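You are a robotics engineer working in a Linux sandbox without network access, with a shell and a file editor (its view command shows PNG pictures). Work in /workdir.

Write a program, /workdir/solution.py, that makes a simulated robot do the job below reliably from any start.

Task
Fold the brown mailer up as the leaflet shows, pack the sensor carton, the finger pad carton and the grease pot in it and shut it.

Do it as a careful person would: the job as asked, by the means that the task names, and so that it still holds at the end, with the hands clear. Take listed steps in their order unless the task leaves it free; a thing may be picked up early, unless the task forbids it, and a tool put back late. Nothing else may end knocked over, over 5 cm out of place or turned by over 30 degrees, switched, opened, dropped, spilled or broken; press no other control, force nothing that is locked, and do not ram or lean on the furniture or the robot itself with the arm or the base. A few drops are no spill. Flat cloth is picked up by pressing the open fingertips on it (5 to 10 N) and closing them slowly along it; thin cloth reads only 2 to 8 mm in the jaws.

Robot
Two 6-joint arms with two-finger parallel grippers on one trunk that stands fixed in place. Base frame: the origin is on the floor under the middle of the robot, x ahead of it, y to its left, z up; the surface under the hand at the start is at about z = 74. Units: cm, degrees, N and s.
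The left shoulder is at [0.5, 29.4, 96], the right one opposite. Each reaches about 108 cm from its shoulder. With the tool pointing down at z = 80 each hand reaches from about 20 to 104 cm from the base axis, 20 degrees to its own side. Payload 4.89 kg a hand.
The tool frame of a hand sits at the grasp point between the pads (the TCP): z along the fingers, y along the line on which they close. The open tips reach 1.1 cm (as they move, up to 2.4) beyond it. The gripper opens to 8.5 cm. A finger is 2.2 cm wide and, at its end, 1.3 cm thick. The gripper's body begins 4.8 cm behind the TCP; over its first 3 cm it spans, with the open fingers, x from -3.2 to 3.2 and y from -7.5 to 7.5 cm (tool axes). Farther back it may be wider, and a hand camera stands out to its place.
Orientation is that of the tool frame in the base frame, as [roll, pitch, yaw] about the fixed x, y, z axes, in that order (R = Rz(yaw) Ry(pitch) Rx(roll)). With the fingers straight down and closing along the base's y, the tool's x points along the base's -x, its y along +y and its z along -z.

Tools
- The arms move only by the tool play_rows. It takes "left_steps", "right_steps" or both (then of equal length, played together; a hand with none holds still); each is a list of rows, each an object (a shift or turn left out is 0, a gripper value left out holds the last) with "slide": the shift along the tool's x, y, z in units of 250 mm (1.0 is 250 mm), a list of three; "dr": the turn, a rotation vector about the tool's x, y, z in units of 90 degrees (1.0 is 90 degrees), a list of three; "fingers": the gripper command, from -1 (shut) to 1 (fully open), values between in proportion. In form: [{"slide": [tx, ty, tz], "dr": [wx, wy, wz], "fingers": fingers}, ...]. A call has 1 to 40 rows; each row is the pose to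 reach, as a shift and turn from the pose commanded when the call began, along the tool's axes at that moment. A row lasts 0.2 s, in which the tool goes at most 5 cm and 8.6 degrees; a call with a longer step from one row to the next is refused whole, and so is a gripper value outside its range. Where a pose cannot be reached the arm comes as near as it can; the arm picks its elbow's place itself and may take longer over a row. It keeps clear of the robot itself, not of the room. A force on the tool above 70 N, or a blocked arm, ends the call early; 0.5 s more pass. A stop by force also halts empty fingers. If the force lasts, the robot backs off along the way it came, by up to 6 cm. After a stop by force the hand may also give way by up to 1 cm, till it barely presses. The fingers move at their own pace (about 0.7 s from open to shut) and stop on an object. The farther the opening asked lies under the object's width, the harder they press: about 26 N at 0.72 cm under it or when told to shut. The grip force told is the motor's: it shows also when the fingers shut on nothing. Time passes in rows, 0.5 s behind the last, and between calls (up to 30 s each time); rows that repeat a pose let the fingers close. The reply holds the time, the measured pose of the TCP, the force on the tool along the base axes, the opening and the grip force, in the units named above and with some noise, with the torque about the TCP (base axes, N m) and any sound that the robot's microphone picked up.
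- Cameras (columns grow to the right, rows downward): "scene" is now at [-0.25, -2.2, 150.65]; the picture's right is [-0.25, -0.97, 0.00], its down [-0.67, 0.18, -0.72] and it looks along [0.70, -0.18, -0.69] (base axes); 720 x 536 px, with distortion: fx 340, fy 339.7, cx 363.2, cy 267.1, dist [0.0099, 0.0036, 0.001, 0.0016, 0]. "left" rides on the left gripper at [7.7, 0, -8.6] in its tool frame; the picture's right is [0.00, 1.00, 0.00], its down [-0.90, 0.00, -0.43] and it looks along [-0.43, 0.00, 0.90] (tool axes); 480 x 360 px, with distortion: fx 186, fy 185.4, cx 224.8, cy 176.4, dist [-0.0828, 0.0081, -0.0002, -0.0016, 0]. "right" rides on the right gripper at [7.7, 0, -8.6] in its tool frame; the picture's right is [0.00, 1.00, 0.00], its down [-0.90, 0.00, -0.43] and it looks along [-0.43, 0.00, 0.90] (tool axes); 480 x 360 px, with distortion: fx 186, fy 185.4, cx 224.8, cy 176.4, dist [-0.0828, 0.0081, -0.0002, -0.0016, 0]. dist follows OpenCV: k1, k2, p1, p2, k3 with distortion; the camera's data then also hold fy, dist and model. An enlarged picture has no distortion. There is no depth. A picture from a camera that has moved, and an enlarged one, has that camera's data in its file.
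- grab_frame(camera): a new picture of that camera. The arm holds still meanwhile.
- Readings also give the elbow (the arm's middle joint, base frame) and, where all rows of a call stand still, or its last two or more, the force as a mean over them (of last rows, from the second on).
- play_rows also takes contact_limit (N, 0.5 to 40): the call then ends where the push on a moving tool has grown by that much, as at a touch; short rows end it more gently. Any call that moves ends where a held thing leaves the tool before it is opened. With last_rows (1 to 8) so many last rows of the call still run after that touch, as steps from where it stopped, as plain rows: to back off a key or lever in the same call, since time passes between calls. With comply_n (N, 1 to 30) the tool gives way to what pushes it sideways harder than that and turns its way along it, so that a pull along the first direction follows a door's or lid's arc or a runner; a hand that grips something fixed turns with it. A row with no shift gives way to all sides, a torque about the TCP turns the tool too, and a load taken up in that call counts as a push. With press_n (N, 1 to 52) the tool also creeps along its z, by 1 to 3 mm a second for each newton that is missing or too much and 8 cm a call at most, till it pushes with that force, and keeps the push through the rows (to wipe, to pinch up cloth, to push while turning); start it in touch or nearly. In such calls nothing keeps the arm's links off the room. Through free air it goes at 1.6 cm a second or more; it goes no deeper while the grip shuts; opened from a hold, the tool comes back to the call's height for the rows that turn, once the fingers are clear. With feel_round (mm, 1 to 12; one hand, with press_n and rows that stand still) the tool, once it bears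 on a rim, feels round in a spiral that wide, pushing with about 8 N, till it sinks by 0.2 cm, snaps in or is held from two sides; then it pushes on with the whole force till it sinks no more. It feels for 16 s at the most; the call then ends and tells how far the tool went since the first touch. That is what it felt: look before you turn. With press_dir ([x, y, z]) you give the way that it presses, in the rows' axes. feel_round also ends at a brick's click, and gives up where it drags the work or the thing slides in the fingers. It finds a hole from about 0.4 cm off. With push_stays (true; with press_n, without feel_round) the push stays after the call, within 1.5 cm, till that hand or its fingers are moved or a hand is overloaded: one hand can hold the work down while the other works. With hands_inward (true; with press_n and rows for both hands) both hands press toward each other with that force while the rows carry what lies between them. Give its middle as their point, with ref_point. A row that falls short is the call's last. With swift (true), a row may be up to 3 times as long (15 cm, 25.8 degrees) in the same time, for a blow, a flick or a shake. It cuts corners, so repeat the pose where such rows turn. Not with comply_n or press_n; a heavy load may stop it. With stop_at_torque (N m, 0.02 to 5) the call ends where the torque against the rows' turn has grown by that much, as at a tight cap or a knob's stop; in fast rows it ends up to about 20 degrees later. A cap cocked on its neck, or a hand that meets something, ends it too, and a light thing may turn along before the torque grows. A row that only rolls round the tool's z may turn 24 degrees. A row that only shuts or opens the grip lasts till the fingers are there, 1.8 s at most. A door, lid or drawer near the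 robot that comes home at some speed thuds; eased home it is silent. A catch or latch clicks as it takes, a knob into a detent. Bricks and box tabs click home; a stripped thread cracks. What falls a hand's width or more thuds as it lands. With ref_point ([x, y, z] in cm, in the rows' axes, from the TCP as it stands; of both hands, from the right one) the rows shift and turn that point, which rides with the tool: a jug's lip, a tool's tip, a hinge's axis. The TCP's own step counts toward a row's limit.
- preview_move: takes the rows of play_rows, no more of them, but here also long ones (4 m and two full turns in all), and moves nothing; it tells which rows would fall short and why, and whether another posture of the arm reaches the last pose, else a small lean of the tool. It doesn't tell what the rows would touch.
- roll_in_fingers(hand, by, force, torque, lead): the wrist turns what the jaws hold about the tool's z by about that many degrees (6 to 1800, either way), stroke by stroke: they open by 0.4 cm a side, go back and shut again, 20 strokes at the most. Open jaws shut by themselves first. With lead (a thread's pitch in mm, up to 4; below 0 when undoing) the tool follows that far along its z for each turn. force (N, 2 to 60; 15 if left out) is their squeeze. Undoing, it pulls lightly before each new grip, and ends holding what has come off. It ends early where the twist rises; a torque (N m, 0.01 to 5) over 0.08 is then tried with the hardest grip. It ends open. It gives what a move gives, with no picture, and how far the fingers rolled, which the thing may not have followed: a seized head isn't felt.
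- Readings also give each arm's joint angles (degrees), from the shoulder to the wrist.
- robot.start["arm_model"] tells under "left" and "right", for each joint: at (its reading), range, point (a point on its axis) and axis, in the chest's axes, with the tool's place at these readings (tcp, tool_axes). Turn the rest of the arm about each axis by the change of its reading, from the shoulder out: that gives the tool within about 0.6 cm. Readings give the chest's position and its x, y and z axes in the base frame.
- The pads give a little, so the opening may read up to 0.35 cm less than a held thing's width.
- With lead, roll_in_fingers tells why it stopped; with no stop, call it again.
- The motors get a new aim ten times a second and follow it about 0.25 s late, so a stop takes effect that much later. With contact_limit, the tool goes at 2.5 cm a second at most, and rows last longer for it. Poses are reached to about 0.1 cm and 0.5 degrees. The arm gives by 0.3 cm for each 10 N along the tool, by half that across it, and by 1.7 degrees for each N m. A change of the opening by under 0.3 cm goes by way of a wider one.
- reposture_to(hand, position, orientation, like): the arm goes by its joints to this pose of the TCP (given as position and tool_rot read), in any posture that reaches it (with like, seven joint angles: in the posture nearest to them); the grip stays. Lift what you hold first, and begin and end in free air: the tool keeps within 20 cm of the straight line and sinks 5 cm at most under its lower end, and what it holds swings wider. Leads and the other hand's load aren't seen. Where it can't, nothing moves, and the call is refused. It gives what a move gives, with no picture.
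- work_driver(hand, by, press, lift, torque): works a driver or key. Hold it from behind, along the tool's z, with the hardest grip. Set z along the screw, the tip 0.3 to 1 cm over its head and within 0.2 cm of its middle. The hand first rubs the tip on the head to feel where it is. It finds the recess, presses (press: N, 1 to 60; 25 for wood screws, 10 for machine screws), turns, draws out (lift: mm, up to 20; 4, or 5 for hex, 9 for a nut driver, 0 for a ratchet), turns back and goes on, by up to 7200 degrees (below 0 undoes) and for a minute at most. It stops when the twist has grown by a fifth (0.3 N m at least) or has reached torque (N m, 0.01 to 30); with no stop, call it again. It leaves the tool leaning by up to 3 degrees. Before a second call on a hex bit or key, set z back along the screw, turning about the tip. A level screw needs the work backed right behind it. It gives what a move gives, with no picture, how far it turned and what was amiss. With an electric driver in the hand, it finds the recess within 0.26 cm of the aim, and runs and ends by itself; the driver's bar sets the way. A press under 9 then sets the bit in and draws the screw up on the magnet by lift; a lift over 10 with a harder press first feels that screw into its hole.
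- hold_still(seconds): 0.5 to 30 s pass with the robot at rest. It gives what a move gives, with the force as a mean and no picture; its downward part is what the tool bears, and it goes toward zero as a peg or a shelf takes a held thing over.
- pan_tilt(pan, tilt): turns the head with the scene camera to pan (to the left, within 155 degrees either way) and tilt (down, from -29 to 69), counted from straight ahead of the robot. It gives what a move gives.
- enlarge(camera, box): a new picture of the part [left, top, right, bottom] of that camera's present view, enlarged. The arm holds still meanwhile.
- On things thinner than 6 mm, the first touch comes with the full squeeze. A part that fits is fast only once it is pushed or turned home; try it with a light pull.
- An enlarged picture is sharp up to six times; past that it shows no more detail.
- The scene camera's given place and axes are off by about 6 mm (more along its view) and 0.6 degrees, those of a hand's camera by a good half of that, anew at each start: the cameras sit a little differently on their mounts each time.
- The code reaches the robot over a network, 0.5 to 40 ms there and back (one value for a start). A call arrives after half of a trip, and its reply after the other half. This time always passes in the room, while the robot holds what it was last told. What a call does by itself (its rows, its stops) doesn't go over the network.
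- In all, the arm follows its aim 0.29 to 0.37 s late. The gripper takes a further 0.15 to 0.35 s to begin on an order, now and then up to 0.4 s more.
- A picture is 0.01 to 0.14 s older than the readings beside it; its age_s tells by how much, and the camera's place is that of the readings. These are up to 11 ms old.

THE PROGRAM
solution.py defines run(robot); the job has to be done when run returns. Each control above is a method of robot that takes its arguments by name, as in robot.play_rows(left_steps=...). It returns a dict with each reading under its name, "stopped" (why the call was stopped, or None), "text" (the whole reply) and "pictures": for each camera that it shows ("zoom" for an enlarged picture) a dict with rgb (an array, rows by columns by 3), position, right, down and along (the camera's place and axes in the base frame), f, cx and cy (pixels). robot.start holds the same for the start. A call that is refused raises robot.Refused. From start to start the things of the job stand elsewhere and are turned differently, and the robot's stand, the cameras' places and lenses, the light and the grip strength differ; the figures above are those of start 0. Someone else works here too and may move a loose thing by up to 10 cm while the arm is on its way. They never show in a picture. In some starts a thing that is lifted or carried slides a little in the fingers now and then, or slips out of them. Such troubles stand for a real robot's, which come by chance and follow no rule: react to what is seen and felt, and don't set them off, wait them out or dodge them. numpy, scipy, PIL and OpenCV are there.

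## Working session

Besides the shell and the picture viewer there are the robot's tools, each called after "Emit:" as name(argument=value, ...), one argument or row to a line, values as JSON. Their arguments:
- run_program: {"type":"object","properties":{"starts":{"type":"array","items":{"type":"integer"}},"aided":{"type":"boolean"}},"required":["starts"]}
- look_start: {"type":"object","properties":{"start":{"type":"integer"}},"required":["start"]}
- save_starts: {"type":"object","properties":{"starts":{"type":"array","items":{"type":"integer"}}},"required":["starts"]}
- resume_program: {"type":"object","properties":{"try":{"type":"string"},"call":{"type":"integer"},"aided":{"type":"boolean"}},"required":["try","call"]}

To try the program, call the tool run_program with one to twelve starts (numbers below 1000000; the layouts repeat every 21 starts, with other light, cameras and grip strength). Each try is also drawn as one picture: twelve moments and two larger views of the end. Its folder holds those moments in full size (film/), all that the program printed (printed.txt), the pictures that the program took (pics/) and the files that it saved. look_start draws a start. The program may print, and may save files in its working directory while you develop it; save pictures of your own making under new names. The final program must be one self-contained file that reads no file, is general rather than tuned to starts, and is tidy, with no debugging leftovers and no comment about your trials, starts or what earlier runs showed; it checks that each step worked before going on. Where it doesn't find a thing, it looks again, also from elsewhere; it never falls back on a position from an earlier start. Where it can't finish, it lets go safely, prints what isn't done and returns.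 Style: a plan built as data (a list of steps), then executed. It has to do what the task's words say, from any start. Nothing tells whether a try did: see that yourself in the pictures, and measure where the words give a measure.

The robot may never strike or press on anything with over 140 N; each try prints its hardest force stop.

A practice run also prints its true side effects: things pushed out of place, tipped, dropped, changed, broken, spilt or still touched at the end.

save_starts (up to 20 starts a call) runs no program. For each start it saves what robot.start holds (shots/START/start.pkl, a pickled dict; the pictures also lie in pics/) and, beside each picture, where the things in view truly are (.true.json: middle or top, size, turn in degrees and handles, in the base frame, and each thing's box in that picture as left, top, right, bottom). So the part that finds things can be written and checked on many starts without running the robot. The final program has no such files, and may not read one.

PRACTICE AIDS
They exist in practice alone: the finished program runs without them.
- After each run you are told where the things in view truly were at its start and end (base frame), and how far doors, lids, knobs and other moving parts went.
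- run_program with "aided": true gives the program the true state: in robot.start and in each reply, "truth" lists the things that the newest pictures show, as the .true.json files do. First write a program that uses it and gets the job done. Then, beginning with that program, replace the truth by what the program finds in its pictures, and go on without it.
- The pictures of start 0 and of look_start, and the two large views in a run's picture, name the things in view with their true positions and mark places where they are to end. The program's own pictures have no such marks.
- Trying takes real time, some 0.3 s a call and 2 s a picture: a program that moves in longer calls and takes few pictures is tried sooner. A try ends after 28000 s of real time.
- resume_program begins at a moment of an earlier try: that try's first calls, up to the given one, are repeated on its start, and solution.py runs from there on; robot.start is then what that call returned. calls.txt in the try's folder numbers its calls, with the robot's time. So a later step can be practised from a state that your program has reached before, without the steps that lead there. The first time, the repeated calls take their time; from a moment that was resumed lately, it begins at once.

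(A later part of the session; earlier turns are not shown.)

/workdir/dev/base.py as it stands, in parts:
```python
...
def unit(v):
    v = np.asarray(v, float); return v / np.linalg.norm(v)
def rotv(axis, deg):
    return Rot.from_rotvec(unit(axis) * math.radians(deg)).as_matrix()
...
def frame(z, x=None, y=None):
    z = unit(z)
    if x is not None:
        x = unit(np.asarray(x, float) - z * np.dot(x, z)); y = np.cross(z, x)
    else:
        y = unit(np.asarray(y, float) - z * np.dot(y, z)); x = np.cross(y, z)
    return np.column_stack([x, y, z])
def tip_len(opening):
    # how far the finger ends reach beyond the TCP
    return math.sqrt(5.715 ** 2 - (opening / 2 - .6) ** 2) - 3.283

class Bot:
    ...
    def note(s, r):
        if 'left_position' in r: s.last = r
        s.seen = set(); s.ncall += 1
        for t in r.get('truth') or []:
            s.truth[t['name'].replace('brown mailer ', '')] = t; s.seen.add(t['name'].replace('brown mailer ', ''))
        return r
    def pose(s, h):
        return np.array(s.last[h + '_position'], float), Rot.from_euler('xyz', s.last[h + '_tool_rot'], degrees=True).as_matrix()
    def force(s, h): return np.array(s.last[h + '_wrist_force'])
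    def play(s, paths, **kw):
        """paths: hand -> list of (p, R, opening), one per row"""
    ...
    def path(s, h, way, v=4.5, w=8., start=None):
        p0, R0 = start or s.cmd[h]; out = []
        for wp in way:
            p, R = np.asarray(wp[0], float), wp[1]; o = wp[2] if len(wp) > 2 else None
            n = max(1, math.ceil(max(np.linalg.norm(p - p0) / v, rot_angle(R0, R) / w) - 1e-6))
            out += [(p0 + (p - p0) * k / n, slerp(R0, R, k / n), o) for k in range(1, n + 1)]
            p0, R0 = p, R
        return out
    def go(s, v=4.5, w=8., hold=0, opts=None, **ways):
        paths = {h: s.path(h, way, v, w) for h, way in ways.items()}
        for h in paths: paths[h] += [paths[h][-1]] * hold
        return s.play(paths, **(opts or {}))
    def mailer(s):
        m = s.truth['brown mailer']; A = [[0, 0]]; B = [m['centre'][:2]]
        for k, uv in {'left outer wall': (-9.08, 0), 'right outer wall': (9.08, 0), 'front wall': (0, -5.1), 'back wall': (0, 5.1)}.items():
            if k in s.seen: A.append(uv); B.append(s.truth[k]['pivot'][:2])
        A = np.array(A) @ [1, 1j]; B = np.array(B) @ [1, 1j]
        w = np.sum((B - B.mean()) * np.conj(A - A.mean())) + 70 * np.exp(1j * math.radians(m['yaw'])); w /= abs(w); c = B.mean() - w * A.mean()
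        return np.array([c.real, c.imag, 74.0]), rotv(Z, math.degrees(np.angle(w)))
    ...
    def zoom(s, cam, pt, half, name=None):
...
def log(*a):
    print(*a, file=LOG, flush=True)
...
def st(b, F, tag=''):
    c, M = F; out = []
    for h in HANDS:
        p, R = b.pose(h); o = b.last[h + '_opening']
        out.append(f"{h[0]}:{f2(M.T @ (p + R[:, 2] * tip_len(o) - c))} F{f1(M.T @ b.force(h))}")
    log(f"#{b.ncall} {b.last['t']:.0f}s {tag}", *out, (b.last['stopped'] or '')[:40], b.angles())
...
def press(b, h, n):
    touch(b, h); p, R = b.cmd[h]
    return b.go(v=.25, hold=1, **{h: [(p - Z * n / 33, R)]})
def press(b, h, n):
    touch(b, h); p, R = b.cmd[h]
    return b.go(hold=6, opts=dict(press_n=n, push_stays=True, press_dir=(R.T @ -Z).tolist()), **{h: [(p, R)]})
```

```bash
cd /workdir && cat dev/kin.py dev/model.py dev/design.py dev/steps.py dev/e6.py dev/t1.py dev/fake.py
```

```text
SIDE = {'left': 1., 'right': -1.}
def arm_links(h, p, R):
    """Joint places of an arm for a tool pose: (reach to spare in cm, wrist roll, wrist bend, points)"""
    s = SIDE[h]; B = np.array([6., 42. * s, 96.]); z = R[:, 2]
    W = p - 24.2 * z; d = W - B; rho = math.hypot(d[0], d[1])
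    th = math.atan2(d[1], d[0]) + s * math.asin(min(1., 13.4 / rho))
    r = np.array([math.cos(th), math.sin(th), 0.]); n = np.array([-r[1], r[0], 0.])
    a6 = np.cross(z, n); bend = np.linalg.norm(a6); a6 /= bend
    W2 = W - 10 * a6; W1 = W2 + s * 12.7 * n
    x, y = (W1 - B) @ r, W1[2] - B[2]; D = math.hypot(x, y)
    lift = math.atan2(y, x) + math.acos(np.clip((42.5 ** 2 + D * D - 39.2 ** 2) / (85 * D), -1, 1))
    E = B + 42.5 * (r * math.cos(lift) + Z * math.sin(lift)) - s * .7 * n
    roll = s * math.degrees(math.atan2(np.cross(-a6, R[:, 0]) @ -z, -a6 @ R[:, 0]))
    fore = math.atan2(W1[2] - E[2], (W1 - E) @ r)
    j5 = math.degrees(math.atan2(a6[2], a6 @ r) - fore) + 90
    return dict(spare=81.7 - D, roll=roll, bend=math.degrees(math.asin(min(1., bend))), j5=j5, B=B, E=E, W1=W1, W2=W2, W=W, n=n * s, a6=a6)
def hand_balls(o):
    t = tip_len(o); w = o / 2
    b = [(0, 0, -8.5, 3.9), (0, 0, -5.5, 2.2), (7.7, 0, -9.3, 2.4), (7.7, 1., -9.3, 2.2), (7.7, -1., -9.3, 2.2), (5, 0, -11, 1.6), (-4.2, 0, -7.8, 2.), (-4.2, 0, -10, 2.)]
    for s in (1, -1):
        b += [(0, s * (w + .5), t - 1., 1.2), (0, s * (w + .6), t - 2.8, 1.3), (0, s * (w + 1.6), t - 5., 1.7), (0, s * 5.9, -3., 1.7), (0, s * 5.9, -5.3, 1.7), (0, s * 5.6, -7.3, 1.7), (0, s * (w / 2 + 1), -4., 2.)]
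    return np.array(b, float)
def arm_balls(h, p, R, o):
    k = arm_links(h, p, R); out = []
    for a, b, rad, n in [(k['B'] - 13.8 * k['n'], k['E'] - 13.1 * k['n'], 5.8, 8), (k['E'] - 13.1 * k['n'], k['E'], 5.8, 3), (k['E'], k['W1'], 4.4, 10), (k['W1'] + 2 * k['n'], k['W2'], 4.4, 5), (k['W2'] - 2.5 * k['a6'], k['W'], 4.4, 5), (k['W'] - 2.5 * R[:, 2], p - 11 * R[:, 2], 4.3, 6)]:
        out.append(np.column_stack([np.linspace(a, b, n), np.full(n, rad)]))
    hb = hand_balls(o)
    out.append(np.column_stack([p + hb[:, :3] @ R.T, hb[:, 3]]))
    return np.vstack(out), k
def gap(A, B):
    return float((np.linalg.norm(A[:, None, :3] - B[None, :, :3], axis=2) - A[:, None, 3] - B[None, :, 3]).min())
def check(b, paths):
    n = max(len(v) for v in paths.values()); o = dict(b.open); worst = dict(gap=99, spare=99, roll=0); prev = {}
    for i in range(n):
        balls = {}
        for h in HANDS:
            v = paths.get(h); p, R, oo = v[min(i, len(v) - 1)] if v else (*b.cmd[h], None)
            if oo is not None: o[h] = oo
            balls[h], k = arm_balls(h, p, R, o[h])
            if v:
                worst['spare'] = min(worst['spare'], k['spare']); worst['roll'] = max(worst['roll'], abs(k['roll']), 999 if abs(k['roll'] - prev.get(h, k['roll'])) > 90 else 0); prev[h] = k['roll']
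        worst['gap'] = min(worst['gap'], gap(balls['left'], balls['right']))
    return worst

def _mirror(half): return half + [(-u, v) for u, v in half[::-1]]
EAR = [(8.85, 5.3), (13.15, 5.3), (13.55, 5.75), (13.55, 8.5), (11.05, 10.0), (8.85, 10.15)]
WING = [(8.27, 10.6), (9.5, 11.0), (10.5, 11.85), (11.9, 13.6), (12.7, 15.0), (12.7, 18.45), (8.27, 20.0)]
# name: parent, a point of the crease, its axis, outline on the flat blank
PANELS = {
    'base': (None, None, None, _mirror([(9.08, -5.1), (9.08, 5.1)])),
    'front wall': ('base', (0, -5.1), (-1, 0), _mirror([(8.85, -5.1), (8.85, -10.3), (1.1, -10.3), (.8, -9.5), (.01, -9.2)])),
    'back wall': ('base', (0, 5.1), (1, 0), _mirror([(8.85, 5.1), (8.85, 10.28)])),
    'lid': ('back wall', (0, 10.28), (1, 0), _mirror([(8.27, 10.28), (8.27, 20.25)])),
    'tuck flap': ('lid', (0, 20.25), (1, 0), _mirror([(7.9, 20.25), (7.9, 22.9), (7.6, 24.0), (6.8, 24.8), (5.7, 25.1)])),
}
for _h, _s in (('left', -1), ('right', 1)):
    for _n, _p, _u, _o in (('front ear', 'front wall', 8.85, [(u, -v) for u, v in EAR]), ('back ear', 'back wall', 8.85, EAR), ('lid wing', 'lid', 8.27, WING),
                           ('outer wall', 'base', 9.08, [(9.08, -5.22), (14.28, -5.22), (14.28, 5.22), (9.08, 5.22)]),
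                           ('wall top', _h + ' outer wall', 14.28, [(14.28, -4.95), (14.76, -4.95), (14.76, 4.95), (14.28, 4.95)]),
                           ('inner wall', _h + ' wall top', 14.76, [(14.76, -4.95), (19.85, -4.63), (19.85, 4.63), (14.76, 4.95)])):
        PANELS[f'{_h} {_n}'] = (_p, (_s * _u, 0), (0, -_s), [(_s * u, v) for u, v in _o])
def panel_poses(ang):
    out = {}
    for name, (parent, pt, ax, _) in PANELS.items():
        if parent is None: out[name] = (np.eye(3), np.zeros(3)); continue
        R0, t0 = out[parent]; q = np.array([*pt, .075]); R = rotv([*ax, 0], ang.get(name, 0.))
        out[name] = (R0 @ R, R0 @ (q - R @ q) + t0)
    return out
def panel_polys(ang):
    return {n: np.array([(u, v, .075) for u, v in PANELS[n][3]]) @ R.T + t for n, (R, t) in panel_poses(ang).items()}
"""offline clearance and drawing (dev only)"""
from scipy.spatial import ConvexHull
def hand_boxes(o):
    t = tip_len(o); w = o / 2
    B = {'palm': (-1.9, 1.9, -3.2, 3.2, -8, -4.8), 'body': (-3.7, 3.7, -3.9, 3.9, -30, -7), 'cam': (5.6, 9.9, -2.2, 2.2, -11.6, -7.1), 'block': (-5.5, -3.2, -2, 2, -11.3, -6.4)}
    for s, n in ((1, '+'), (-1, '-')):
        y = lambda a, b: tuple(sorted((s * a, s * b)))
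        B['pad' + n] = (-1.1, 1.1, *y(w, w + 1.3), t - 3.75, t)
        B['heel' + n] = (-1.4, 1.4, *y(w, w + 3.1), t - 5.7, t - 3.9)
        B['link' + n] = (-1.9, 1.9, *y(w / 2, w / 2 + 2), -7, t - 5.)
        B['knuckle' + n] = (-1.3, 1.3, *y(5.5, 7.5), -9, t - 5.7)
    return B
_pts = {}
def panel_pts(ang, step=.3):
    if not _pts:
        for n, (_, _, _, o) in PANELS.items():
            o = np.array(o, np.float32); g = np.stack(np.meshgrid(np.arange(o[:, 0].min(), o[:, 0].max(), .6), np.arange(o[:, 1].min(), o[:, 1].max(), .6)), -1).reshape(-1, 2)
            g = [p for p in g if cv2.pointPolygonTest(o, tuple(map(float, p)), False) > 0]
            e = [np.linspace(a, b, int(np.linalg.norm(b - a) / step) + 2) for a, b in zip(o, np.roll(o, 1, 0))]
            P = np.vstack(e + ([np.array(g)] if g else [])); _pts[n] = np.column_stack([P, np.full(len(P), .075)])
    return {n: _pts[n] @ R.T + t for n, (R, t) in panel_poses(ang).items()}
def hits(pose, ang, below=.5, skip=()):
    """parts of a hand (pose in the mailer frame) nearer than below to a panel or the table"""
    p, R, o = pose; out = []; P = {n: (q - p) @ R for n, q in panel_pts(ang).items()}
    for bn, b in hand_boxes(o).items():
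        lo, hi = np.array(b[0::2]), np.array(b[1::2]); c = (lo + hi) / 2; hf = (hi - lo) / 2
        zmin = (p + R @ c)[2] - np.abs(R[2]) @ hf
        if zmin < below and not bn.startswith('pad'): out.append((bn, 'table', round(zmin, 2)))
        for n, q in P.items():
            d = np.abs(q - c) - hf; dist = (np.linalg.norm(np.maximum(d, 0), axis=1) + np.minimum(d.max(1), 0)).min() - .075
            if dist < below and not (bn.startswith('pad') and n in skip): out.append((bn, n, round(float(dist), 2)))
    return out
def draw(poses, ang, views=((0, 0), (90, 0), (0, 90)), S=9, size=(420, 330)):
    ims = []
    for az, el in views:
        V = rotv([1, 0, 0], el) @ rotv(Z, -az); im = np.full((size[1], size[0], 3), 255, np.uint8); faces = []
        for n, q in panel_polys(ang).items(): faces.append((q, (215, 175, 125)))
        for (p, R, o), col in zip(poses, [(90, 120, 220), (90, 190, 110), (200, 90, 90)]):
            for b in hand_boxes(o).values():
                c = np.array([[x, y, z] for x in b[:2] for y in b[2:4] for z in b[4:]]) @ R.T + p
                for f in ([0, 1, 3, 2], [4, 5, 7, 6], [0, 1, 5, 4], [2, 3, 7, 6], [0, 2, 6, 4], [1, 3, 7, 5]): faces.append((c[f], col))
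        for q, col in sorted(faces, key=lambda f: -(f[0] @ V.T)[:, 1].mean()):
            w = q @ V.T; px = np.column_stack([size[0] / 2 + S * w[:, 0], (size[1] - 20 if el < 10 else size[1] * .65) - S * w[:, 2]]).astype(np.int32)
            ov = im.copy(); cv2.fillPoly(ov, [px], col); im = cv2.addWeighted(ov, .55, im, .45, 0); cv2.polylines(im, [px], True, (40, 40, 40), 1)
        ims.append(im)
    return np.hstack(ims)

I3 = (np.zeros(3), np.eye(3))
HAND = {1: 'right', -1: 'left'}
def place(F, pose):
    return (F[0] + F[1] @ pose[0], F[1] @ pose[1], pose[2])
def grip(tip, R, o=0., off=(0, 0, 0)):
    return (np.asarray(tip, float) - R @ (np.array([0, 0, tip_len(o)]) + off), R, o)
def attitude(cam, deg=0., toward=None):
    """fingers down, the camera on the side cam (u, v); then the wrist leans by deg toward a direction"""
    t = unit([*(cam if toward is None else toward), 0])
    return rotv(np.cross(Z, t), deg) @ frame(-Z, x=[*cam, 0])
def face_on(point, normal, R, o=0., lift=0.):
    """closed fingers whose end touches the plane through point from the side normal"""
    n = R.T @ unit(normal)
    return grip(np.asarray(point, float), R, o, off=(-1.1 * np.sign(n[0]) * min(1, abs(n[0]) * 4), -1.3 * np.sign(n[1]) * min(1, abs(n[1]) * 4), 0))
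def standing(uv, R):
    """closed fingers with their lowest corner on the card"""
    return grip([*uv, .15 + 1.1 * abs(R[2, 0]) + 1.3 * abs(R[2, 1])], R)
def arc(hinge, out, r, deg, along=0.):
    """point of a flap: hinge (u, v), out = level direction away from the crease when flat"""
    a = math.radians(deg); out = np.array([*out, 0.])
    return np.array([*hinge, 0.]) + out * r * math.cos(a) + Z * r * math.sin(a)
def chain(wall, lid):
    """the tuck flap's crease for the angles of back wall and lid to the table"""
    a, b = math.radians(wall), math.radians(lid)
    return 5.1 + 5.18 * math.cos(a) + 9.97 * math.cos(b), .075 + 5.18 * math.sin(a) + 9.97 * math.sin(b)
def run(robot):
    b=Bot(robot); F=b.mailer(); c,M=F
    H=lambda z: tool(F,[6.,3,z],lean(38,[1,0.5]),x=[1,0.5,0],off=(1.1,0,0),o=0.)
    def P0(phi,r,lam,u=0.,dz=0):
        a=math.radians(phi); tip=[u,-5.1-r*math.cos(a),dz+r*math.sin(a)]
        return tool(F,tip,lean(lam,[0,-1]),x=[0,-1,0],off=(-1.1,0,0))
    P=P0
    b.go(right=[up(H(0),20)],left=[up(P(0,6.5,0),20)])
    b.go(right=[H(1.)],left=[up(P(0,6.5,0),3)],hold=2)
    press(b,'right',35); st(b,F,'press')
    P=lambda phi,r,lam,u=2.8,dz=0: P0(phi,r,lam,u,dz)
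    b.go(left=[P(0,6,0,dz=.5),P(0,5.6,0,dz=-.03),P(0,4.8,0,dz=-.03)],v=.25,hold=1); st(b,F,'in')
    b.play({'left':[P(a,4.8,a*.7) for a in range(3,46,3)]}); st(b,F,'45')
    b.go(left=[P(35,4.8,30),P(20,5.5,30),P(10,6.5,30)],v=.5,hold=2); st(b,F,'released')
    b.go(left=[P(12,5,35),P(25,4,35)],v=.5)
    lam=lambda a:min(35,max(10,100-a))
    P=lambda phi,r,lam,u=-3,dz=0: P0(phi,r,lam,u,dz)
    b.go(left=[P(15,4,35)],v=.5)
    b.go(left=[P(a,4,lam(a)) for a in range(30,141,10)],v=.8)
    for top,wait in [(150,0),(160,0),(170,0),(178,0),(178,20)]:
        b.go(left=[P(a,4,lam(a)) for a in list(range(70,top,10))+[top]],v=.8,hold=4); st(b,F,f'top {top}')
        if wait: b.note(robot.hold_still(seconds=wait)); st(b,F,'held')
        b.go(left=[P(a,4,lam(a)) for a in range(top,59,-10)],v=.8,hold=0); st(b,F,f'   back')
    b.zoom('scene',c,20,'a')
    b.note(robot.hold_still(seconds=30)); st(b,F,'later')
    # bend it back from the inside
    def Q(phi,r=4):
        a=math.radians(phi); return tool(F,[-3,-5.1-r*math.cos(a),r*math.sin(a)],lean(10,[0,-1]),x=[0,-1,0],off=(1.1,0,0))
    b.go(left=[up(P(60,4,10),5),up(Q(130),5),Q(130)],v=2)
    for low in (80,65,50,30):
        b.go(left=[Q(a) for a in list(range(120,low,-10))+[low]],v=.8,hold=3); st(b,F,f'low {low}')
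        b.go(left=[Q(a) for a in range(low,125,10)],v=.8); st(b,F,f'   back')
s=1
# back fold end with holder leaning to the front
v,z=chain(152,85)
R=attitude([s,0],0); W=grip([s*3,v,z+2.1],R)
H=standing([-s*5,-3],attitude([0,-1],32,[-s*.5,-1]))
ang={'back wall':152,'lid':-67,'tuck flap':5,'left back ear':-30,'right back ear':-30}
print(hits(H,ang,1.,('base',)),hits(W,ang,1.,('tuck flap',)))
a=draw([W,H],ang)
ang={'back wall':86,'lid':-32,'tuck flap':40,'left back ear':-15,'right back ear':-15,'front wall':152,'left front ear':-30,'right front ear':-30}
H=standing([-s*6.5,2],attitude([0,-1],22,[-s,-.3]))
W=grip(arc([s*5,-5.1],[0,-1],4,152),attitude([0,-1],15,[s,-.6]),off=(-1.1,0,0))
print(hits(H,ang,1.,('base',)),hits(W,ang,1.,('front wall',)))
Image.fromarray(np.vstack([a,draw([W,H],ang)])).save('/workdir/v.png')
"""dry run of solution.py against a robot that merely follows"""
import sys,json,glob,pickle,numpy as np,os,importlib.util
from scipy.spatial.transform import Rotation as Rot
s=sys.argv[1]
class Fake:
    class Refused(Exception): pass
    def __init__(me):
        me.start=pickle.load(open(f'/workdir/shots/{s}/start.pkl','rb')); T={}
        for f in glob.glob(f'/workdir/shots/{s}/pics/*.true.json'):
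            for t in json.load(open(f))['things']: T[t['name']]=t
        me.start['truth']=list(T.values()); me.r=dict(me.start); me.r['text']='t:'
        me.r['pictures']=dict(me.r['pictures'],zoom=me.r['pictures']['scene'])
    def play_rows(me,**k):
        me.r=dict(me.r)
        for h in ('left','right'):
            rows=k.get(h+'_steps')
            if not rows: continue
            assert len(rows)<=40
            p=np.array(me.r[h+'_position']); R=Rot.from_euler('xyz',me.r[h+'_tool_rot'],degrees=True)
            a=np.zeros(3); Q=Rot.identity()
            for row in rows:
                q=Rot.from_rotvec(np.array(row['dr'])*np.pi/2)
                assert np.linalg.norm(np.array(row['slide'])-a)*25<=5.001,'long'; assert (Q.inv()*q).magnitude()<=np.radians(8.601),('turn',np.degrees((Q.inv()*q).magnitude()))
                a=np.array(row['slide']); Q=q
                if 'fingers' in row: me.r[h+'_opening']=(row['fingers']+1)*4.25
            me.r[h+'_position']=(p+R.apply(a*25)).tolist(); me.r[h+'_tool_rot']=(R*Q).as_euler('xyz',degrees=True).tolist()
        me.r['t']+=.5+.2*len(k.get('left_steps') or k['right_steps'])
        return me.r
    def __getattr__(me,n): return lambda **k: me.r
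os.makedirs('/tmp/fake',exist_ok=True); os.chdir('/tmp/fake')
spec=importlib.util.spec_from_file_location('sol','/workdir/solution.py'); m=importlib.util.module_from_spec(spec); spec.loader.exec_module(m)
m.run(Fake()); print('dry run ok'); os.system('grep CHECK /tmp/fake/log.txt')
```

View /workdir/start0/pics/000_scene.png

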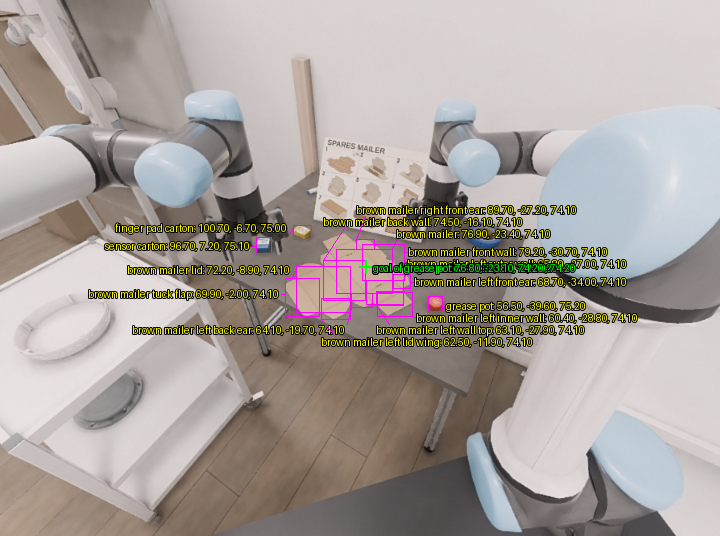

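```bash
cd /workdir && ls runs/* | head -80; cat show_true.py; python3 show_true.py 10 2>/dev/null | head -40; nproc; free -g
```

```text
runs/002_start4:
calls.txt
film
film.png
pics
printed.txt
solution.py

runs/003_start10:
calls.txt
film
film.png
fing0.png
fing1.png
fing2.png
fing3.png
pics
printed.txt
solution.py
top.png
top_a.png
top_b.png
top_c.png
top_d.png
top_e.png

runs/004_start10:
a.png
b.png
calls.txt
film
film.png
log.txt
pics
printed.txt
solution.py

runs/005_start10:
a.png
b120.png
b145.png
b60.png
b90.png
calls.txt
film
film.png
log.txt
pics
printed.txt
solution.py

runs/006_start5:
a.png
b120.png
b140.png
b60.png
b90.png
calls.txt
film
film.png
log.txt
pics
printed.txt
solution.py

runs/007_start5:
calls.txt
film
film.png
log.txt
pics
printed.txt
solution.py

runs/008_start5:
calls.txt
film
film.png
log.txt
pics
import json,sys,glob
for s in sys.argv[1:]:
    T={}
    for f in glob.glob(f'shots/{s}/pics/*.true.json'):
        for t in json.load(open(f))['things']:
            T[t['name']]=t
    print('==',s)
    for k in sorted(T):
        t=dict(T[k]); t.pop('box',None); t.pop('name'); print(k,t)
== 10
brown mailer {'centre': [66.2, -15.5, 74.1], 'size': [18.1, 10.2, 0.2], 'yaw': -122.0, 'tilt': 0, 'foot_top_z': [74.0, 74.2]}
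brown mailer back wall {'centre': [72.7, -19.6, 74.1], 'moves': 'turns', 'axis': [-0.53, -0.85, 0.0], 'pivot': [70.5, -18.2, 74.1], 'now': -0.0, 'shut_open': [90.0, 0.0]}
brown mailer front wall {'centre': [59.7, -11.4, 74.1], 'moves': 'turns', 'axis': [0.53, 0.85, 0.0], 'pivot': [61.9, -12.8, 74.1], 'now': 0.0, 'shut_open': [90.0, 0.0]}
brown mailer inside {'top': [66.5, -15.7, 74.2], 'size': [14.2, 7.6], 'yaw': -122.0}
brown mailer left front ear {'centre': [65.6, -2.2, 74.1], 'handles': [[66.9, -0.9, 74.1]], 'moves': 'turns', 'axis': [0.85, -0.53, 0.0], 'pivot': [64.3, -3.9, 74.1], 'now': -0.0, 'shut_open': [90.0, 0.0]}
brown mailer lid {'centre': [79.1, -23.6, 74.1], 'moves': 'turns', 'axis': [-0.53, -0.85, 0.0], 'pivot': [74.9, -21.0, 74.1], 'now': -0.0, 'shut_open': [90.0, 0.0]}
brown mailer right back ear {'centre': [66.7, -28.9, 74.1], 'handles': [[65.5, -30.1, 74.1]], 'moves': 'turns', 'axis': [-0.85, 0.53, 0.0], 'pivot': [68.1, -27.1, 74.1], 'now': 0.0, 'shut_open': [90.0, 0.0]}
brown mailer right front ear {'centre': [53.9, -20.9, 74.1], 'handles': [[53.4, -22.5, 74.1]], 'moves': 'turns', 'axis': [-0.85, 0.53, 0.0], 'pivot': [54.9, -18.9, 74.1], 'now': -0.0, 'shut_open': [90.0, 0.0]}
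brown mailer right inner wall {'centre': [57.0, -30.2, 74.1], 'handles': [[56.1, -31.7, 74.1]], 'moves': 'turns', 'axis': [-0.85, 0.53, 0.0], 'pivot': [58.4, -28.0, 74.1], 'now': -0.0, 'shut_open': [90.0, 0.0]}
brown mailer right lid wing {'centre': [73.9, -32.3, 74.1], 'handles': [[73.9, -34.3, 74.1]], 'moves': 'turns', 'axis': [-0.85, 0.53, 0.0], 'pivot': [74.7, -30.6, 74.1], 'now': 0.0, 'shut_open': [90.0, 0.0]}
brown mailer right outer wall {'centre': [60.0, -25.4, 74.1], 'moves': 'turns', 'axis': [-0.85, 0.53, 0.0], 'pivot': [61.4, -23.2, 74.1], 'now': -0.0, 'shut_open': [90.0, 0.0]}
brown mailer right wall top {'centre': [58.5, -27.8, 74.1], 'moves': 'turns', 'axis': [-0.85, 0.53, 0.0], 'pivot': [58.6, -27.6, 74.1], 'now': -0.0, 'shut_open': [90.0, 0.0]}
brown mailer tuck flap {'centre': [85.3, -27.5, 74.1], 'handles': [[86.6, -28.3, 74.1]], 'moves': 'turns', 'axis': [-0.53, -0.85, 0.0], 'pivot': [83.4, -26.3, 74.1], 'now': -0.0, 'shut_open': [90.0, 0.0]}
finger pad carton {'centre': [87.6, 19.1, 75.0], 'size': [3.6, 5.4, 2.0], 'yaw': 163.0, 'tilt': 0, 'foot_top_z': [74.0, 76.0]}
grease pot {'centre': [69.8, -39.6, 75.2], 'size': [4.0, 4.0, 2.4], 'yaw': -21.0, 'tilt': 0, 'foot_top_z': [74.0, 76.4]}
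sensor carton {'centre': [94.8, -1.0, 75.1], 'size': [4.0, 6.0, 2.2], 'yaw': -81.0, 'tilt': 0, 'foot_top_z': [74.0, 76.2]}
2
               total        used        free      shared  buff/cache   available
Mem:               3           0           3           0           0           3
Swap:              0           0           0
```

```bash
cd /workdir && cut -c1-230 runs/010_start5/log.txt; cat runs/010_start5/printed.txt | tail -5; cat mk dt
```

```text
#4 9s press l:[0.05 -12.72 3.01] F[-0.2 0.7 -0.2] r:[5.17 2.62 0.80] F[5.0 -6.3 35.4]   M=[71.0, -1.5, 74.1] -126.0 t0
#5 15s in l:[2.78 -11.34 0.01] F[0.1 -9.1 3.9] r:[5.14 2.67 0.80] F[4.6 -5.6 35.7]   M=[71.0, -1.5, 74.1] -126.0 t0
#6 18s 45 l:[2.77 -9.72 2.93] F[-0.2 -6.8 2.7] r:[5.15 2.82 0.78] F[2.8 -1.6 34.5]  FW=42 M=[71.2, -1.5, 74.1] -127.0 t0
#7 21s released l:[2.78 -12.47 0.56] F[0.1 0.5 -0.2] r:[5.15 2.83 0.78] F[2.7 -3.5 33.5]  FW=17 M=[71.2, -1.5, 74.1] -127.0 t0
#11 35s top 150 l:[-2.97 -2.82 2.00] F[-0.0 -4.3 6.5] r:[5.12 2.86 0.78] F[1.6 -1.0 34.3]  FW=147 LFE=-20 RFE=-20 M=[71.2, -1.6, 74.1] -127.0 t0
#12 39s    back l:[-2.95 -7.95 2.77] F[0.1 0.9 -0.6] r:[5.12 2.86 0.78] F[2.8 -1.6 32.7]  FW=79 LFE=-6 RFE=-6 M=[71.2, -1.6, 74.1] -127.0 t0
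#13 43s top 160 l:[-2.95 -2.49 1.45] F[0.5 -4.9 6.9] r:[5.10 2.88 0.80] F[2.2 -0.8 32.8]  FW=156 LFE=-50 RFE=-50 M=[71.3, -1.6, 74.1] -127.0 t0
#14 47s    back l:[-3.04 -7.91 2.82] F[0.3 -0.1 -0.3] r:[5.10 2.87 0.80] F[1.3 -0.3 34.8]  FW=86 LFE=-25 RFE=-25 M=[71.3, -1.6, 74.1] -127.0 t0
#15 51s top 170 l:[-2.94 -2.33 0.96] F[0.7 -9.0 13.7] r:[5.10 2.89 0.80] F[2.5 -1.1 35.5]  FW=164 LFE=-76 RFE=-76 M=[71.3, -1.6, 74.1] -127.0 t0
#16 55s    back l:[-3.03 -7.97 2.79] F[0.4 -0.2 0.0] r:[5.09 2.90 0.81] F[4.1 -1.2 36.9]  FW=92 LFE=-37 RFE=-37 M=[71.3, -1.6, 74.1] -127.0 t0
#17 59s top 178 l:[-2.98 -2.34 0.85] F[0.1 -12.2 21.7] r:[5.09 2.91 0.80] F[1.3 -0.3 34.8]  FW=165 LFE=-79 RFE=-79 M=[71.4, -1.6, 74.1] -127.0 t0
#18 63s    back l:[-3.01 -7.47 3.00] F[0.1 0.8 -0.1] r:[5.09 2.91 0.80] F[3.8 -1.3 36.0]  FW=96 LFE=-41 RFE=-41 M=[71.4, -1.6, 74.1] -127.0 t0
#19 67s top 178 l:[-2.96 -2.33 0.85] F[2.4 -11.2 21.1] r:[5.08 2.93 0.81] F[0.9 0.3 34.8]  FW=165 LFE=-79 RFE=-79 M=[71.4, -1.6, 74.1] -127.0 t0
#20 87s held l:[-3.00 -2.21 0.84] F[1.1 -7.2 21.0] r:[5.06 2.99 0.79] F[0.6 2.6 34.5]  FW=165 LFE=-82 RFE=-82 M=[71.5, -1.6, 74.1] -128.0 t0
#21 91s    back l:[-2.99 -7.50 3.05] F[-0.2 -0.1 0.0] r:[5.06 3.00 0.79] F[2.5 1.6 36.2]  FW=99 LFE=-47 RFE=-47 M=[71.5, -1.6, 74.1] -128.0 t0
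#24 122s later l:[-2.98 -7.49 3.07] F[-0.6 0.0 0.0] r:[5.03 2.99 0.80] F[1.1 0.8 35.2]  FW=99 LFE=-47 RFE=-47 M=[71.5, -1.6, 74.1] -128.0 t0
#26 127s low 80 l:[-2.97 -4.32 4.35] F[3.0 8.6 4.1] r:[5.04 2.96 0.87] F[-0.2 0.7 36.6]  BW=2 FW=76 LFE=-46 RFE=-48 M=[71.4, -1.6, 74.3] -128.0 t2
#27 128s    back l:[-3.03 -1.99 3.50] F[0.7 0.6 0.0] r:[5.06 2.94 0.81] F[-0.2 -0.1 34.7]  FW=84 LFE=-46 RFE=-47 M=[71.4, -1.6, 74.1] -128.0 t0
#28 131s low 65 l:[-3.02 -5.02 4.61] F[0.1 16.5 13.8] r:[5.01 2.79 0.95] F[1.0 -3.5 36.2]  BW=4 FW=65 LFE=-45 RFE=-47 M=[71.3, -1.5, 74.5] -128.0 t4
#29 133s    back l:[-2.91 -2.31 3.77] F[0.0 0.0 0.3] r:[5.00 2.75 0.79] F[0.3 -3.4 34.2]  FW=83 LFE=-43 RFE=-44 M=[71.3, -1.4, 74.1] -128.0 t0
#30 136s low 50 l:[-3.05 -5.73 4.71] F[0.4 16.9 25.0] r:[4.97 2.48 0.99] F[-2.6 -10.0 36.4]  BW=6 FW=58 LFE=-42 RFE=-43 M=[71.1, -1.2, 74.6] -128.0 t6
#31 138s    back l:[-2.98 -1.97 3.59] F[-0.1 0.4 -0.2] r:[5.07 2.49 0.81] F[1.0 -10.9 32.6]  FW=80 LFE=-22 RFE=-24 M=[70.8, -1.2, 74.1] -126.0 t0
#32 141s low 30 l:[-2.99 -7.48 2.17] F[-0.6 0.6 0.2] r:[5.07 2.52 0.81] F[1.5 -8.4 34.5]  FW=30 LFE=-2 RFE=-2 M=[70.8, -1.2, 74.1] -125.0 t0
#33 144s    back l:[-2.95 -1.97 3.49] F[-0.1 0.4 0.1] r:[5.07 2.54 0.81] F[0.9 -9.1 34.9]  FW=61 LFE=-8 RFE=-8 M=[70.8, -1.3, 74.1] -125.0 t0
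#!/bin/bash
cat "$@" > /workdir/solution.py; python3 -m py_compile /workdir/solution.py
#!/bin/bash
cd /tmp/fake; cat /workdir/dev/{base,kin,model,design,steps}.py /workdir/$1 > t.py; python3 t.py
```

```bash
cd /workdir
cat > dev/steps.py <<'EOF'

HAND = {1: 'right', -1: 'left'}
FRONT = (0, -1)
def place(F, pose):
    return (F[0] + F[1] @ pose[0], F[1] @ pose[1], pose[2])
def grip(tip, R, o=0., off=(0, 0, 0)):
    return (np.asarray(tip, float) - R @ (np.array([0, 0, tip_len(o)]) + off), R, o)
def attitude(cam, deg=0., toward=None):
    """fingers down, the camera on the side cam (u, v); then the wrist leans by deg toward a direction"""
    t = unit([*(cam if toward is None else toward), 0])
    return rotv(np.cross(Z, t), deg) @ frame(-Z, x=[*cam, 0])
def pushing(point, normal, R):
    """closed fingers that touch the plane through point from the side normal"""
    n = unit(normal); t = (R.T @ n)[:2]; half = np.array([1.1, 1.3])
    corner = -half * np.clip(t * 4, -1, 1)
    return grip(point + n * (half @ abs(t) + corner @ t), R, 0., (*corner, 0))
def standing(uv, R):
    """closed fingers with their lowest corner on the card"""
    return grip([*uv, .15 + 1.1 * abs(R[2, 0]) + 1.3 * abs(R[2, 1])], R)
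def chain(wall, lid):
    """the tuck flap's crease for the angles of back wall and lid to the table"""
    a, b = math.radians(wall), math.radians(lid)
    return 5.1 + 5.18 * math.cos(a) + 9.97 * math.cos(b), .075 + 5.18 * math.sin(a) + 9.97 * math.sin(b)
def polar(hinge, out, r, deg):
    a = math.radians(deg)
    return np.array([*hinge, 0.]) + np.array([*out, 0.]) * r * math.cos(a) + Z * r * math.sin(a)
def at_edge(point, out, R):
    """upright closed fingers, with the lower edge that faces against out at point"""
    return pushing(point, [*out, 0], R)
def raised(pose, z):
    p, R, o = pose
    return (p + Z * max(0., z - (p + R[:, 2] * tip_len(o))[2]), R, o)

def show(b, F, tag): st(b, F, tag)
def mv(b, F, h, poses, **k): return b.go(**{h: [place(F, p) for p in poses]}, **k)
def now(b, F, h):
    p, R = b.cmd[h]
    return (F[1].T @ (p - F[0]), F[1].T @ R, b.open[h])
def transit(b, F, z, **goals):
    ways = {h: [place(F, p) for p in (raised(now(b, F, h), z), raised(g, z), g)] for h, g in goals.items()}
    paths = {h: [] for h in goals}
    for i in range(3):
        part = {h: b.path(h, [w[i]], start=paths[h][-1][:2] if i else None) for h, w in ways.items()}
        n = max(map(len, part.values()))
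        for h in goals: paths[h] += part[h] + part[h][-1:] * (n - len(part[h]))
    return b.play(paths)
def lift_flap(b, F, h, hinge, out, L, R, top, drift=(0, 0), bite=.2):
    """lift a flat flap by friction on its edge and push it over to the angle top"""
    hinge = np.array(hinge, float)
    mv(b, F, h, [at_edge(polar(hinge, out, L + .7, 0) + Z * z, out, R) for z in (.6, -.02)], v=.4)
    r = mv(b, F, h, [at_edge(polar(hinge, out, L - .6, 0) - Z * .02, out, R)], v=.1, opts=dict(contact_limit=3.))
    p = F[1].T @ (b.pose(h)[0] - F[0]); f = (F[1].T @ b.force(h))[:2] @ out
    found = (p - at_edge(polar(hinge, out, L, 0), out, R)[0])[:2] @ out + f / 40
    show(b, F, f'edge {found:.2f} f={f:.1f}')
    hinge = hinge + np.array(out) * found
    def P(a):
        r = L - np.interp(a, [0, 35, 55, 90], [bite, bite, .4, 1.])
        return at_edge(polar(hinge + np.array(drift) * np.clip((a - 70) / 50, 0, 1), out, r, a) + Z * np.interp(a, [0, 90, 180], [-.02, 0, .15]), out, R)
    b.play({h: [place(F, P(a)) for a in (0, 0, 2, 5, 9, 14, 20, 26, 32, 38, 45)]}); show(b, F, '45')
    mv(b, F, h, [P(a) for a in list(range(54, top, 9)) + [top]], v=.8, hold=3); show(b, F, f'top {top}')
    return P
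def back_wall(b, F, s):
    w, k = HAND[s], HAND[-s]; u = s * 1.
    H = standing([-s * 4, -3], attitude(FRONT, 32, [-s * .5, -1])); R = attitude(FRONT)
    transit(b, F, 12, **{k: raised(H, 2.), w: at_edge(np.array([u, 26., 2.]), (0, 1), R)})
    press(b, k, 35); show(b, F, 'held')
    P = lift_flap(b, F, w, (u, 20.25), (0, 1), 4.85, R, 135)
    R = attitude([s, 0]); u = s * 2.
    def T(wall, lid, o=0., dv=0.):
        v, z = chain(wall, lid); return grip([u, v + dv, z + 1.5], R, o)
    mv(b, F, w, [P(110), P(85), P(60), raised(P(60), 7), raised(T(0, 0, 5., .5), 7), T(0, 0, 5., .5)], v=1.5, hold=1); show(b, F, 'straddle')
    mv(b, F, w, [T(0, 0, 3., .3), T(0, 0, 0.)], hold=5); show(b, F, 'pinched')
    rise = [T(a, a + min(15, a)) for a in range(0, 56, 5)]
    mv(b, F, w, rise, v=1.5, hold=2); show(b, F, 'lifted')
    mv(b, F, w, rise[::-1], v=1.5, hold=1); show(b, F, 'flat')
    mv(b, F, w, [T(5, -2), T(10, -4.5), T(18, -8), T(27, -12), T(38, -14)], v=.4, hold=1); show(b, F, 'popped')
    way = [T(a, a - 68) for a in (60, 75, 90, 105, 120, 135, 145, 153, 160)]
    mv(b, F, w, way, v=1.2, hold=8); show(b, F, 'over')
    mv(b, F, w, [T(a, l) for a, l in ((145, 82), (125, 72), (105, 63), (90, 56))], v=1.2); show(b, F, 'back')
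    mv(b, F, w, [T(90, 56, 4.)], hold=4); show(b, F, 'open')
    mv(b, F, w, [raised(T(90, 56, 4.), 22)], v=2.5); show(b, F, 'free')
def front_wall(b, F, s):
    w, k = HAND[s], HAND[-s]; R = attitude(FRONT)
    H = standing([-s * 6, 2.3], attitude(FRONT, 25, [-s, -.3]))
    transit(b, F, 3, **{k: raised(H, 2.)})
    transit(b, F, 22, **{w: at_edge(np.array([s * 2.6, -11.2, 2.]), FRONT, R)})
    press(b, k, 35); show(b, F, 'held')
    P = lift_flap(b, F, w, (s * 2.6, -5.1), FRONT, 5.2, R, 163, drift=(s * 3, 0))
    mv(b, F, w, [P(a) for a in (150, 130, 110, 90, 70)] + [raised(P(70), 8)], v=1.5); show(b, F, 'free')
def look(b, F, name):
    b.zoom('scene', F[0] + F[1] @ [0, 4, 5], 24, name)
EOF
cat > dev/e7.py <<'EOF'
def run(robot):
    b=Bot(robot); F=b.mailer()
    R=attitude(FRONT)
    transit(b,F,25,left=grip([-25,0,25],R),right=grip([28,0,25],R))
    b.note(robot.grab_frame(camera='scene')); F=b.mailer(); log(sorted(b.seen))
    back_wall(b,F,1); look(b,F,'a'); F=b.mailer()
    front_wall(b,F,1); look(b,F,'b')
EOF
./mk dev/base.py dev/kin.py dev/model.py dev/steps.py dev/e7.py && python3 dev/fake.py 10
```

```text
CHECK {'gap': 0.5985349186092244, 'spare': 32.57091256875693, 'roll': 48.029638267941124}
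dry run ok
```

Emit:
run_program(
  starts=[10],
  aided=true,
)

```text
start 10: the program ran to its end; ended at 75 s after 29 calls; force stops 0; side effects: pack bench is still touched; spares box is still touched; picture: runs/011_start10/film.png
truly, at the start (base frame, cm): brown mailer middle [66.2, -15.5, 74.1], turned -122.0 degrees; sensor carton middle [94.8, -1.0, 75.1], turned -81.0 degrees; brown mailer inside top [66.5, -15.7, 74.2], turned -122.0 degrees; finger pad carton middle [87.6, 19.1, 75.0], turned 163.0 degrees; grease pot middle [69.8, -39.6, 75.2], turned -21.0 degrees; brown mailer right inner wall middle [57.0, -30.2, 74.1], turned to -0.0 degrees (shut 90.0, open 0.0); brown mailer right wall top middle [58.5, -27.8, 74.1], turned to -0.0 degrees (shut 90.0, open 0.0); brown mailer right outer wall middle [60.0, -25.4, 74.1], turned to -0.0 degrees (shut 90.0, open 0.0); brown mailer right back ear middle [66.7, -28.9, 74.1], turned to 0.0 degrees (shut 90.0, open 0.0); brown mailer right front ear middle [53.9, -20.9, 74.1], turned to -0.0 degrees (shut 90.0, open 0.0); brown mailer right lid wing middle [73.9, -32.3, 74.1], turned to 0.0 degrees (shut 90.0, open 0.0); brown mailer back wall middle [72.7, -19.6, 74.1], turned to -0.0 degrees (shut 90.0, open 0.0); brown mailer front wall middle [59.7, -11.4, 74.1], turned to 0.0 degrees (shut 90.0, open 0.0); brown mailer lid middle [79.1, -23.6, 74.1], turned to -0.0 degrees (shut 90.0, open 0.0); brown mailer left front ear middle [65.6, -2.2, 74.1], turned to -0.0 degrees (shut 90.0, open 0.0); brown mailer tuck flap middle [85.3, -27.5, 74.1], turned to -0.0 degrees (shut 90.0, open 0.0)
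truly, at the end (base frame, cm): brown mailer middle [66.6, -15.7, 74.1], turned -123.0 degrees; sensor carton middle [94.8, -1.0, 75.1], turned -81.0 degrees; brown mailer inside top [67.0, -15.9, 74.2], turned -123.0 degrees; finger pad carton middle [87.6, 19.1, 75.0], turned 163.0 degrees; grease pot middle [69.8, -39.6, 75.2], turned -21.0 degrees; brown mailer left outer wall middle [73.0, -5.8, 74.1], turned to 0.0 degrees (shut 90.0, open 0.0); brown mailer left back ear middle [78.9, -10.5, 74.1], turned to 0.0 degrees (shut 90.0, open 0.0); brown mailer left wall top middle [74.5, -3.5, 74.1], turned to -0.0 degrees (shut 90.0, open 0.0); brown mailer back wall middle [73.1, -19.9, 74.1], turned to 0.0 degrees (shut 90.0, open 0.0); brown mailer left front ear middle [66.3, -2.3, 74.1], turned to 0.1 degrees (shut 90.0, open 0.0); brown mailer front wall middle [60.2, -11.5, 74.1], turned to 0.1 degrees (shut 90.0, open 0.0); brown mailer left inner wall middle [76.0, -1.1, 74.1], turned to -0.0 degrees (shut 90.0, open 0.0); brown mailer right front ear middle [54.3, -20.9, 74.1], turned to 0.0 degrees (shut 90.0, open 0.0); brown mailer left lid wing middle [85.1, -15.5, 74.1], turned to 0.0 degrees (shut 90.0, open 0.0); brown mailer lid middle [79.5, -24.0, 74.1], turned to -0.0 degrees (shut 90.0, open 0.0); brown mailer right outer wall middle [60.3, -25.5, 74.1], turned to 0.0 degrees (shut 90.0, open 0.0)
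truly, parts that move: brown mailer right inner wall turns from 90 (shut) to 0 (open) degrees: -0 at the start, -0 to -0 on the way, -0 at the end; brown mailer right wall top turns from 90 (shut) to 0 (open) degrees: -0 at the start, -0 to -0 on the way, -0 at the end; brown mailer right outer wall turns from 90 (shut) to 0 (open) degrees: -0 at the start, -0 to 0.1 on the way, 0 at the end; brown mailer right back ear turns from 90 (shut) to 0 (open) degrees: 0 at the start, 0 to 0 on the way, 0 at the end; brown mailer right front ear turns from 90 (shut) to 0 (open) degrees: -0 at the start, -0 to -0 on the way, 0 at the end; brown mailer right lid wing turns from 90 (shut) to 0 (open) degrees: 0 at the start, 0 to 0 on the way, -0 at the end; brown mailer back wall turns from 90 (shut) to 0 (open) degrees: -0 at the start, -0 to -0 on the way, 0 at the end; brown mailer front wall turns from 90 (shut) to 0 (open) degrees: 0 at the start, 0 to 0.1 on the way, 0.1 at the end
```

```bash
cd /workdir && cut -c1-260 runs/011_start10/log.txt; cat runs/011_start10/calls.txt | cut -c1-150 | head -40
```

```text
['brown mailer', 'finger pad carton', 'grease pot', 'inside', 'left back ear', 'left front ear', 'left inner wall', 'left lid wing', 'left outer wall', 'left wall top', 'right back ear', 'right front ear', 'right inner wall', 'right outer wall', 'right wall to
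#5 10s held l:[-4.00 -3.07 0.68] F[2.0 -10.3 35.6] r:[0.97 27.25 1.99] F[0.1 -1.3 0.5]   M=[66.2, -15.5, 74.1] -122.0 t0
#7 14s edge 0.60 f=-1.3 l:[-4.00 -3.04 0.68] F[1.4 -10.3 36.2] r:[0.94 26.83 -0.00] F[0.3 -1.3 0.5] stopped in row 5 (right hand): the force  M=[66.2, -15.5, 74.1] -122.0 t0
#8 17s 45 l:[-4.00 -3.04 0.68] F[1.2 -8.5 36.0] r:[0.99 25.24 3.09] F[-0.4 -0.1 0.0]   M=[66.2, -15.5, 74.1] -122.0 t0
#9 21s top 135 l:[-4.00 -3.04 0.68] F[0.3 -8.2 36.4] r:[0.98 19.22 2.61] F[0.8 -0.1 -0.9]   M=[66.2, -15.5, 74.1] -122.0 t0
#10 26s straddle l:[-4.00 -3.03 0.68] F[1.5 -8.1 35.2] r:[1.94 20.77 1.43] F[0.0 0.1 0.3]   M=[66.2, -15.5, 74.1] -122.0 t0
#11 28s pinched l:[-4.00 -3.03 0.68] F[1.4 -8.2 35.2] r:[2.04 20.29 1.35] F[0.0 0.5 -1.1]   M=[66.2, -15.5, 74.1] -122.0 t0
#12 33s lifted l:[-4.01 -3.02 0.68] F[1.0 -7.1 36.1] r:[1.93 11.57 14.99] F[-0.0 -0.1 -0.2]   M=[66.2, -15.5, 74.1] -122.0 t0
#13 36s flat l:[-4.01 -3.01 0.68] F[0.3 -7.5 36.8] r:[2.00 20.29 1.35] F[-0.4 -0.1 -0.3]   M=[66.2, -15.5, 74.1] -122.0 t0
#14 39s popped l:[-4.01 -3.01 0.68] F[1.5 -7.1 35.9] r:[1.98 18.91 2.17] F[0.2 0.0 -1.2]   M=[66.2, -15.5, 74.1] -122.0 t0
#15 46s over l:[-4.01 -3.00 0.69] F[0.6 -6.6 36.8] r:[1.95 -0.04 13.23] F[0.8 0.1 0.3]   M=[66.2, -15.5, 74.1] -122.0 t0
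#16 49s back l:[-4.02 -3.00 0.69] F[0.8 -7.7 36.2] r:[2.00 10.80 14.81] F[-0.2 -0.5 -0.5]   M=[66.2, -15.5, 74.1] -122.0 t0
#17 50s open l:[-4.02 -3.00 0.69] F[0.5 -5.8 36.5] r:[2.01 10.76 14.77] F[0.5 0.4 0.0]   M=[66.2, -15.5, 74.1] -122.0 t0
#18 52s free l:[-4.02 -3.00 0.69] F[1.1 -6.9 35.6] r:[1.95 10.59 21.88] F[0.2 -0.3 -0.4]   M=[66.2, -15.5, 74.1] -122.0 t0
#23 61s held l:[-6.08 2.40 0.38] F[3.2 -9.1 35.4] r:[2.57 -12.28 1.66] F[0.7 -0.2 -1.1]   M=[66.6, -15.7, 74.1] -123.0 t0
#25 64s edge 0.59 f=-0.4 l:[-6.07 2.41 0.38] F[2.3 -9.9 34.8] r:[2.56 -12.00 -0.01] F[0.5 0.4 2.2] stopped in row 3 (right hand): the force  M=[66.6, -15.7, 74.1] -123.0 t0
#26 67s 45 l:[-6.07 2.41 0.38] F[2.6 -9.5 34.8] r:[2.67 -10.29 3.40] F[-0.2 0.5 0.3]   M=[66.6, -15.7, 74.1] -123.0 t0
#27 72s top 163 l:[-6.08 2.42 0.38] F[1.7 -10.3 35.6] r:[5.64 -2.82 1.33] F[-0.4 -0.3 -1.0]   M=[66.6, -15.7, 74.1] -123.0 t0
#28 75s free l:[-6.08 2.42 0.38] F[2.4 -10.5 35.4] r:[2.57 -8.46 7.90] F[-0.5 -0.8 0.4]   M=[66.6, -15.7, 74.1] -123.0 t0
1 2.3 s play_rows
2 2.3 s grab_frame
3 5.6 s play_rows
4 8.3 s play_rows
5 10.3 s play_rows
6 13.0 s play_rows
7 14.5 s play_rows
8 17.4 s play_rows
9 20.6 s play_rows
10 26.5 s play_rows
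11 28.5 s play_rows
12 32.6 s play_rows
13 36.4 s play_rows
14 38.6 s play_rows
15 45.7 s play_rows
16 48.8 s play_rows
17 50.4 s play_rows
18 51.6 s play_rows
19 51.6 s enlarge
20 53.6 s play_rows
21 57.9 s play_rows
22 58.9 s play_rows
23 61.0 s play_rows
24 62.8 s play_rows
25 64.0 s play_rows
26 67.0 s play_rows
27 72.1 s play_rows
28 75.0 s play_rows
29 75.1 s enlarge
```

```bash
cd /workdir && python3 - <<'EOF'
s=open('dev/steps.py').read()
s=s.replace("for z in (.6, -.02)], v=.4)","for z in (.6, .02)], v=.4, hold=1)").replace("L - .6, 0) - Z * .02","L - .6, 0) + Z * .02").replace("[-.02, 0, .15]","[.02, 0, .15]")
s=s.replace("""    transit(b, F, 3, **{k: raised(H, 2.)})
""","""    mv(b, F, k, [raised(now(b, F, k), 1.5)], v=.2); show(b, F, 'let go')
    transit(b, F, 3, **{k: raised(H, 2.)}); F = b.mailer()
""")
open('dev/steps.py','w').write(s)
s=open('dev/e7.py').read()
s=s.replace("left=grip([-25,0,25],R),right=grip([28,0,25],R)","left=grip([-32,0,25],R),right=grip([45,-5,25],R)")
open('dev/e7.py','w').write(s)
EOF
./mk dev/base.py dev/kin.py dev/model.py dev/steps.py dev/e7.py && python3 dev/fake.py 10
```

```text
CHECK {'gap': 0.598534918609211, 'spare': 32.57091256875693, 'roll': 48.02963826794112}
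dry run ok
```

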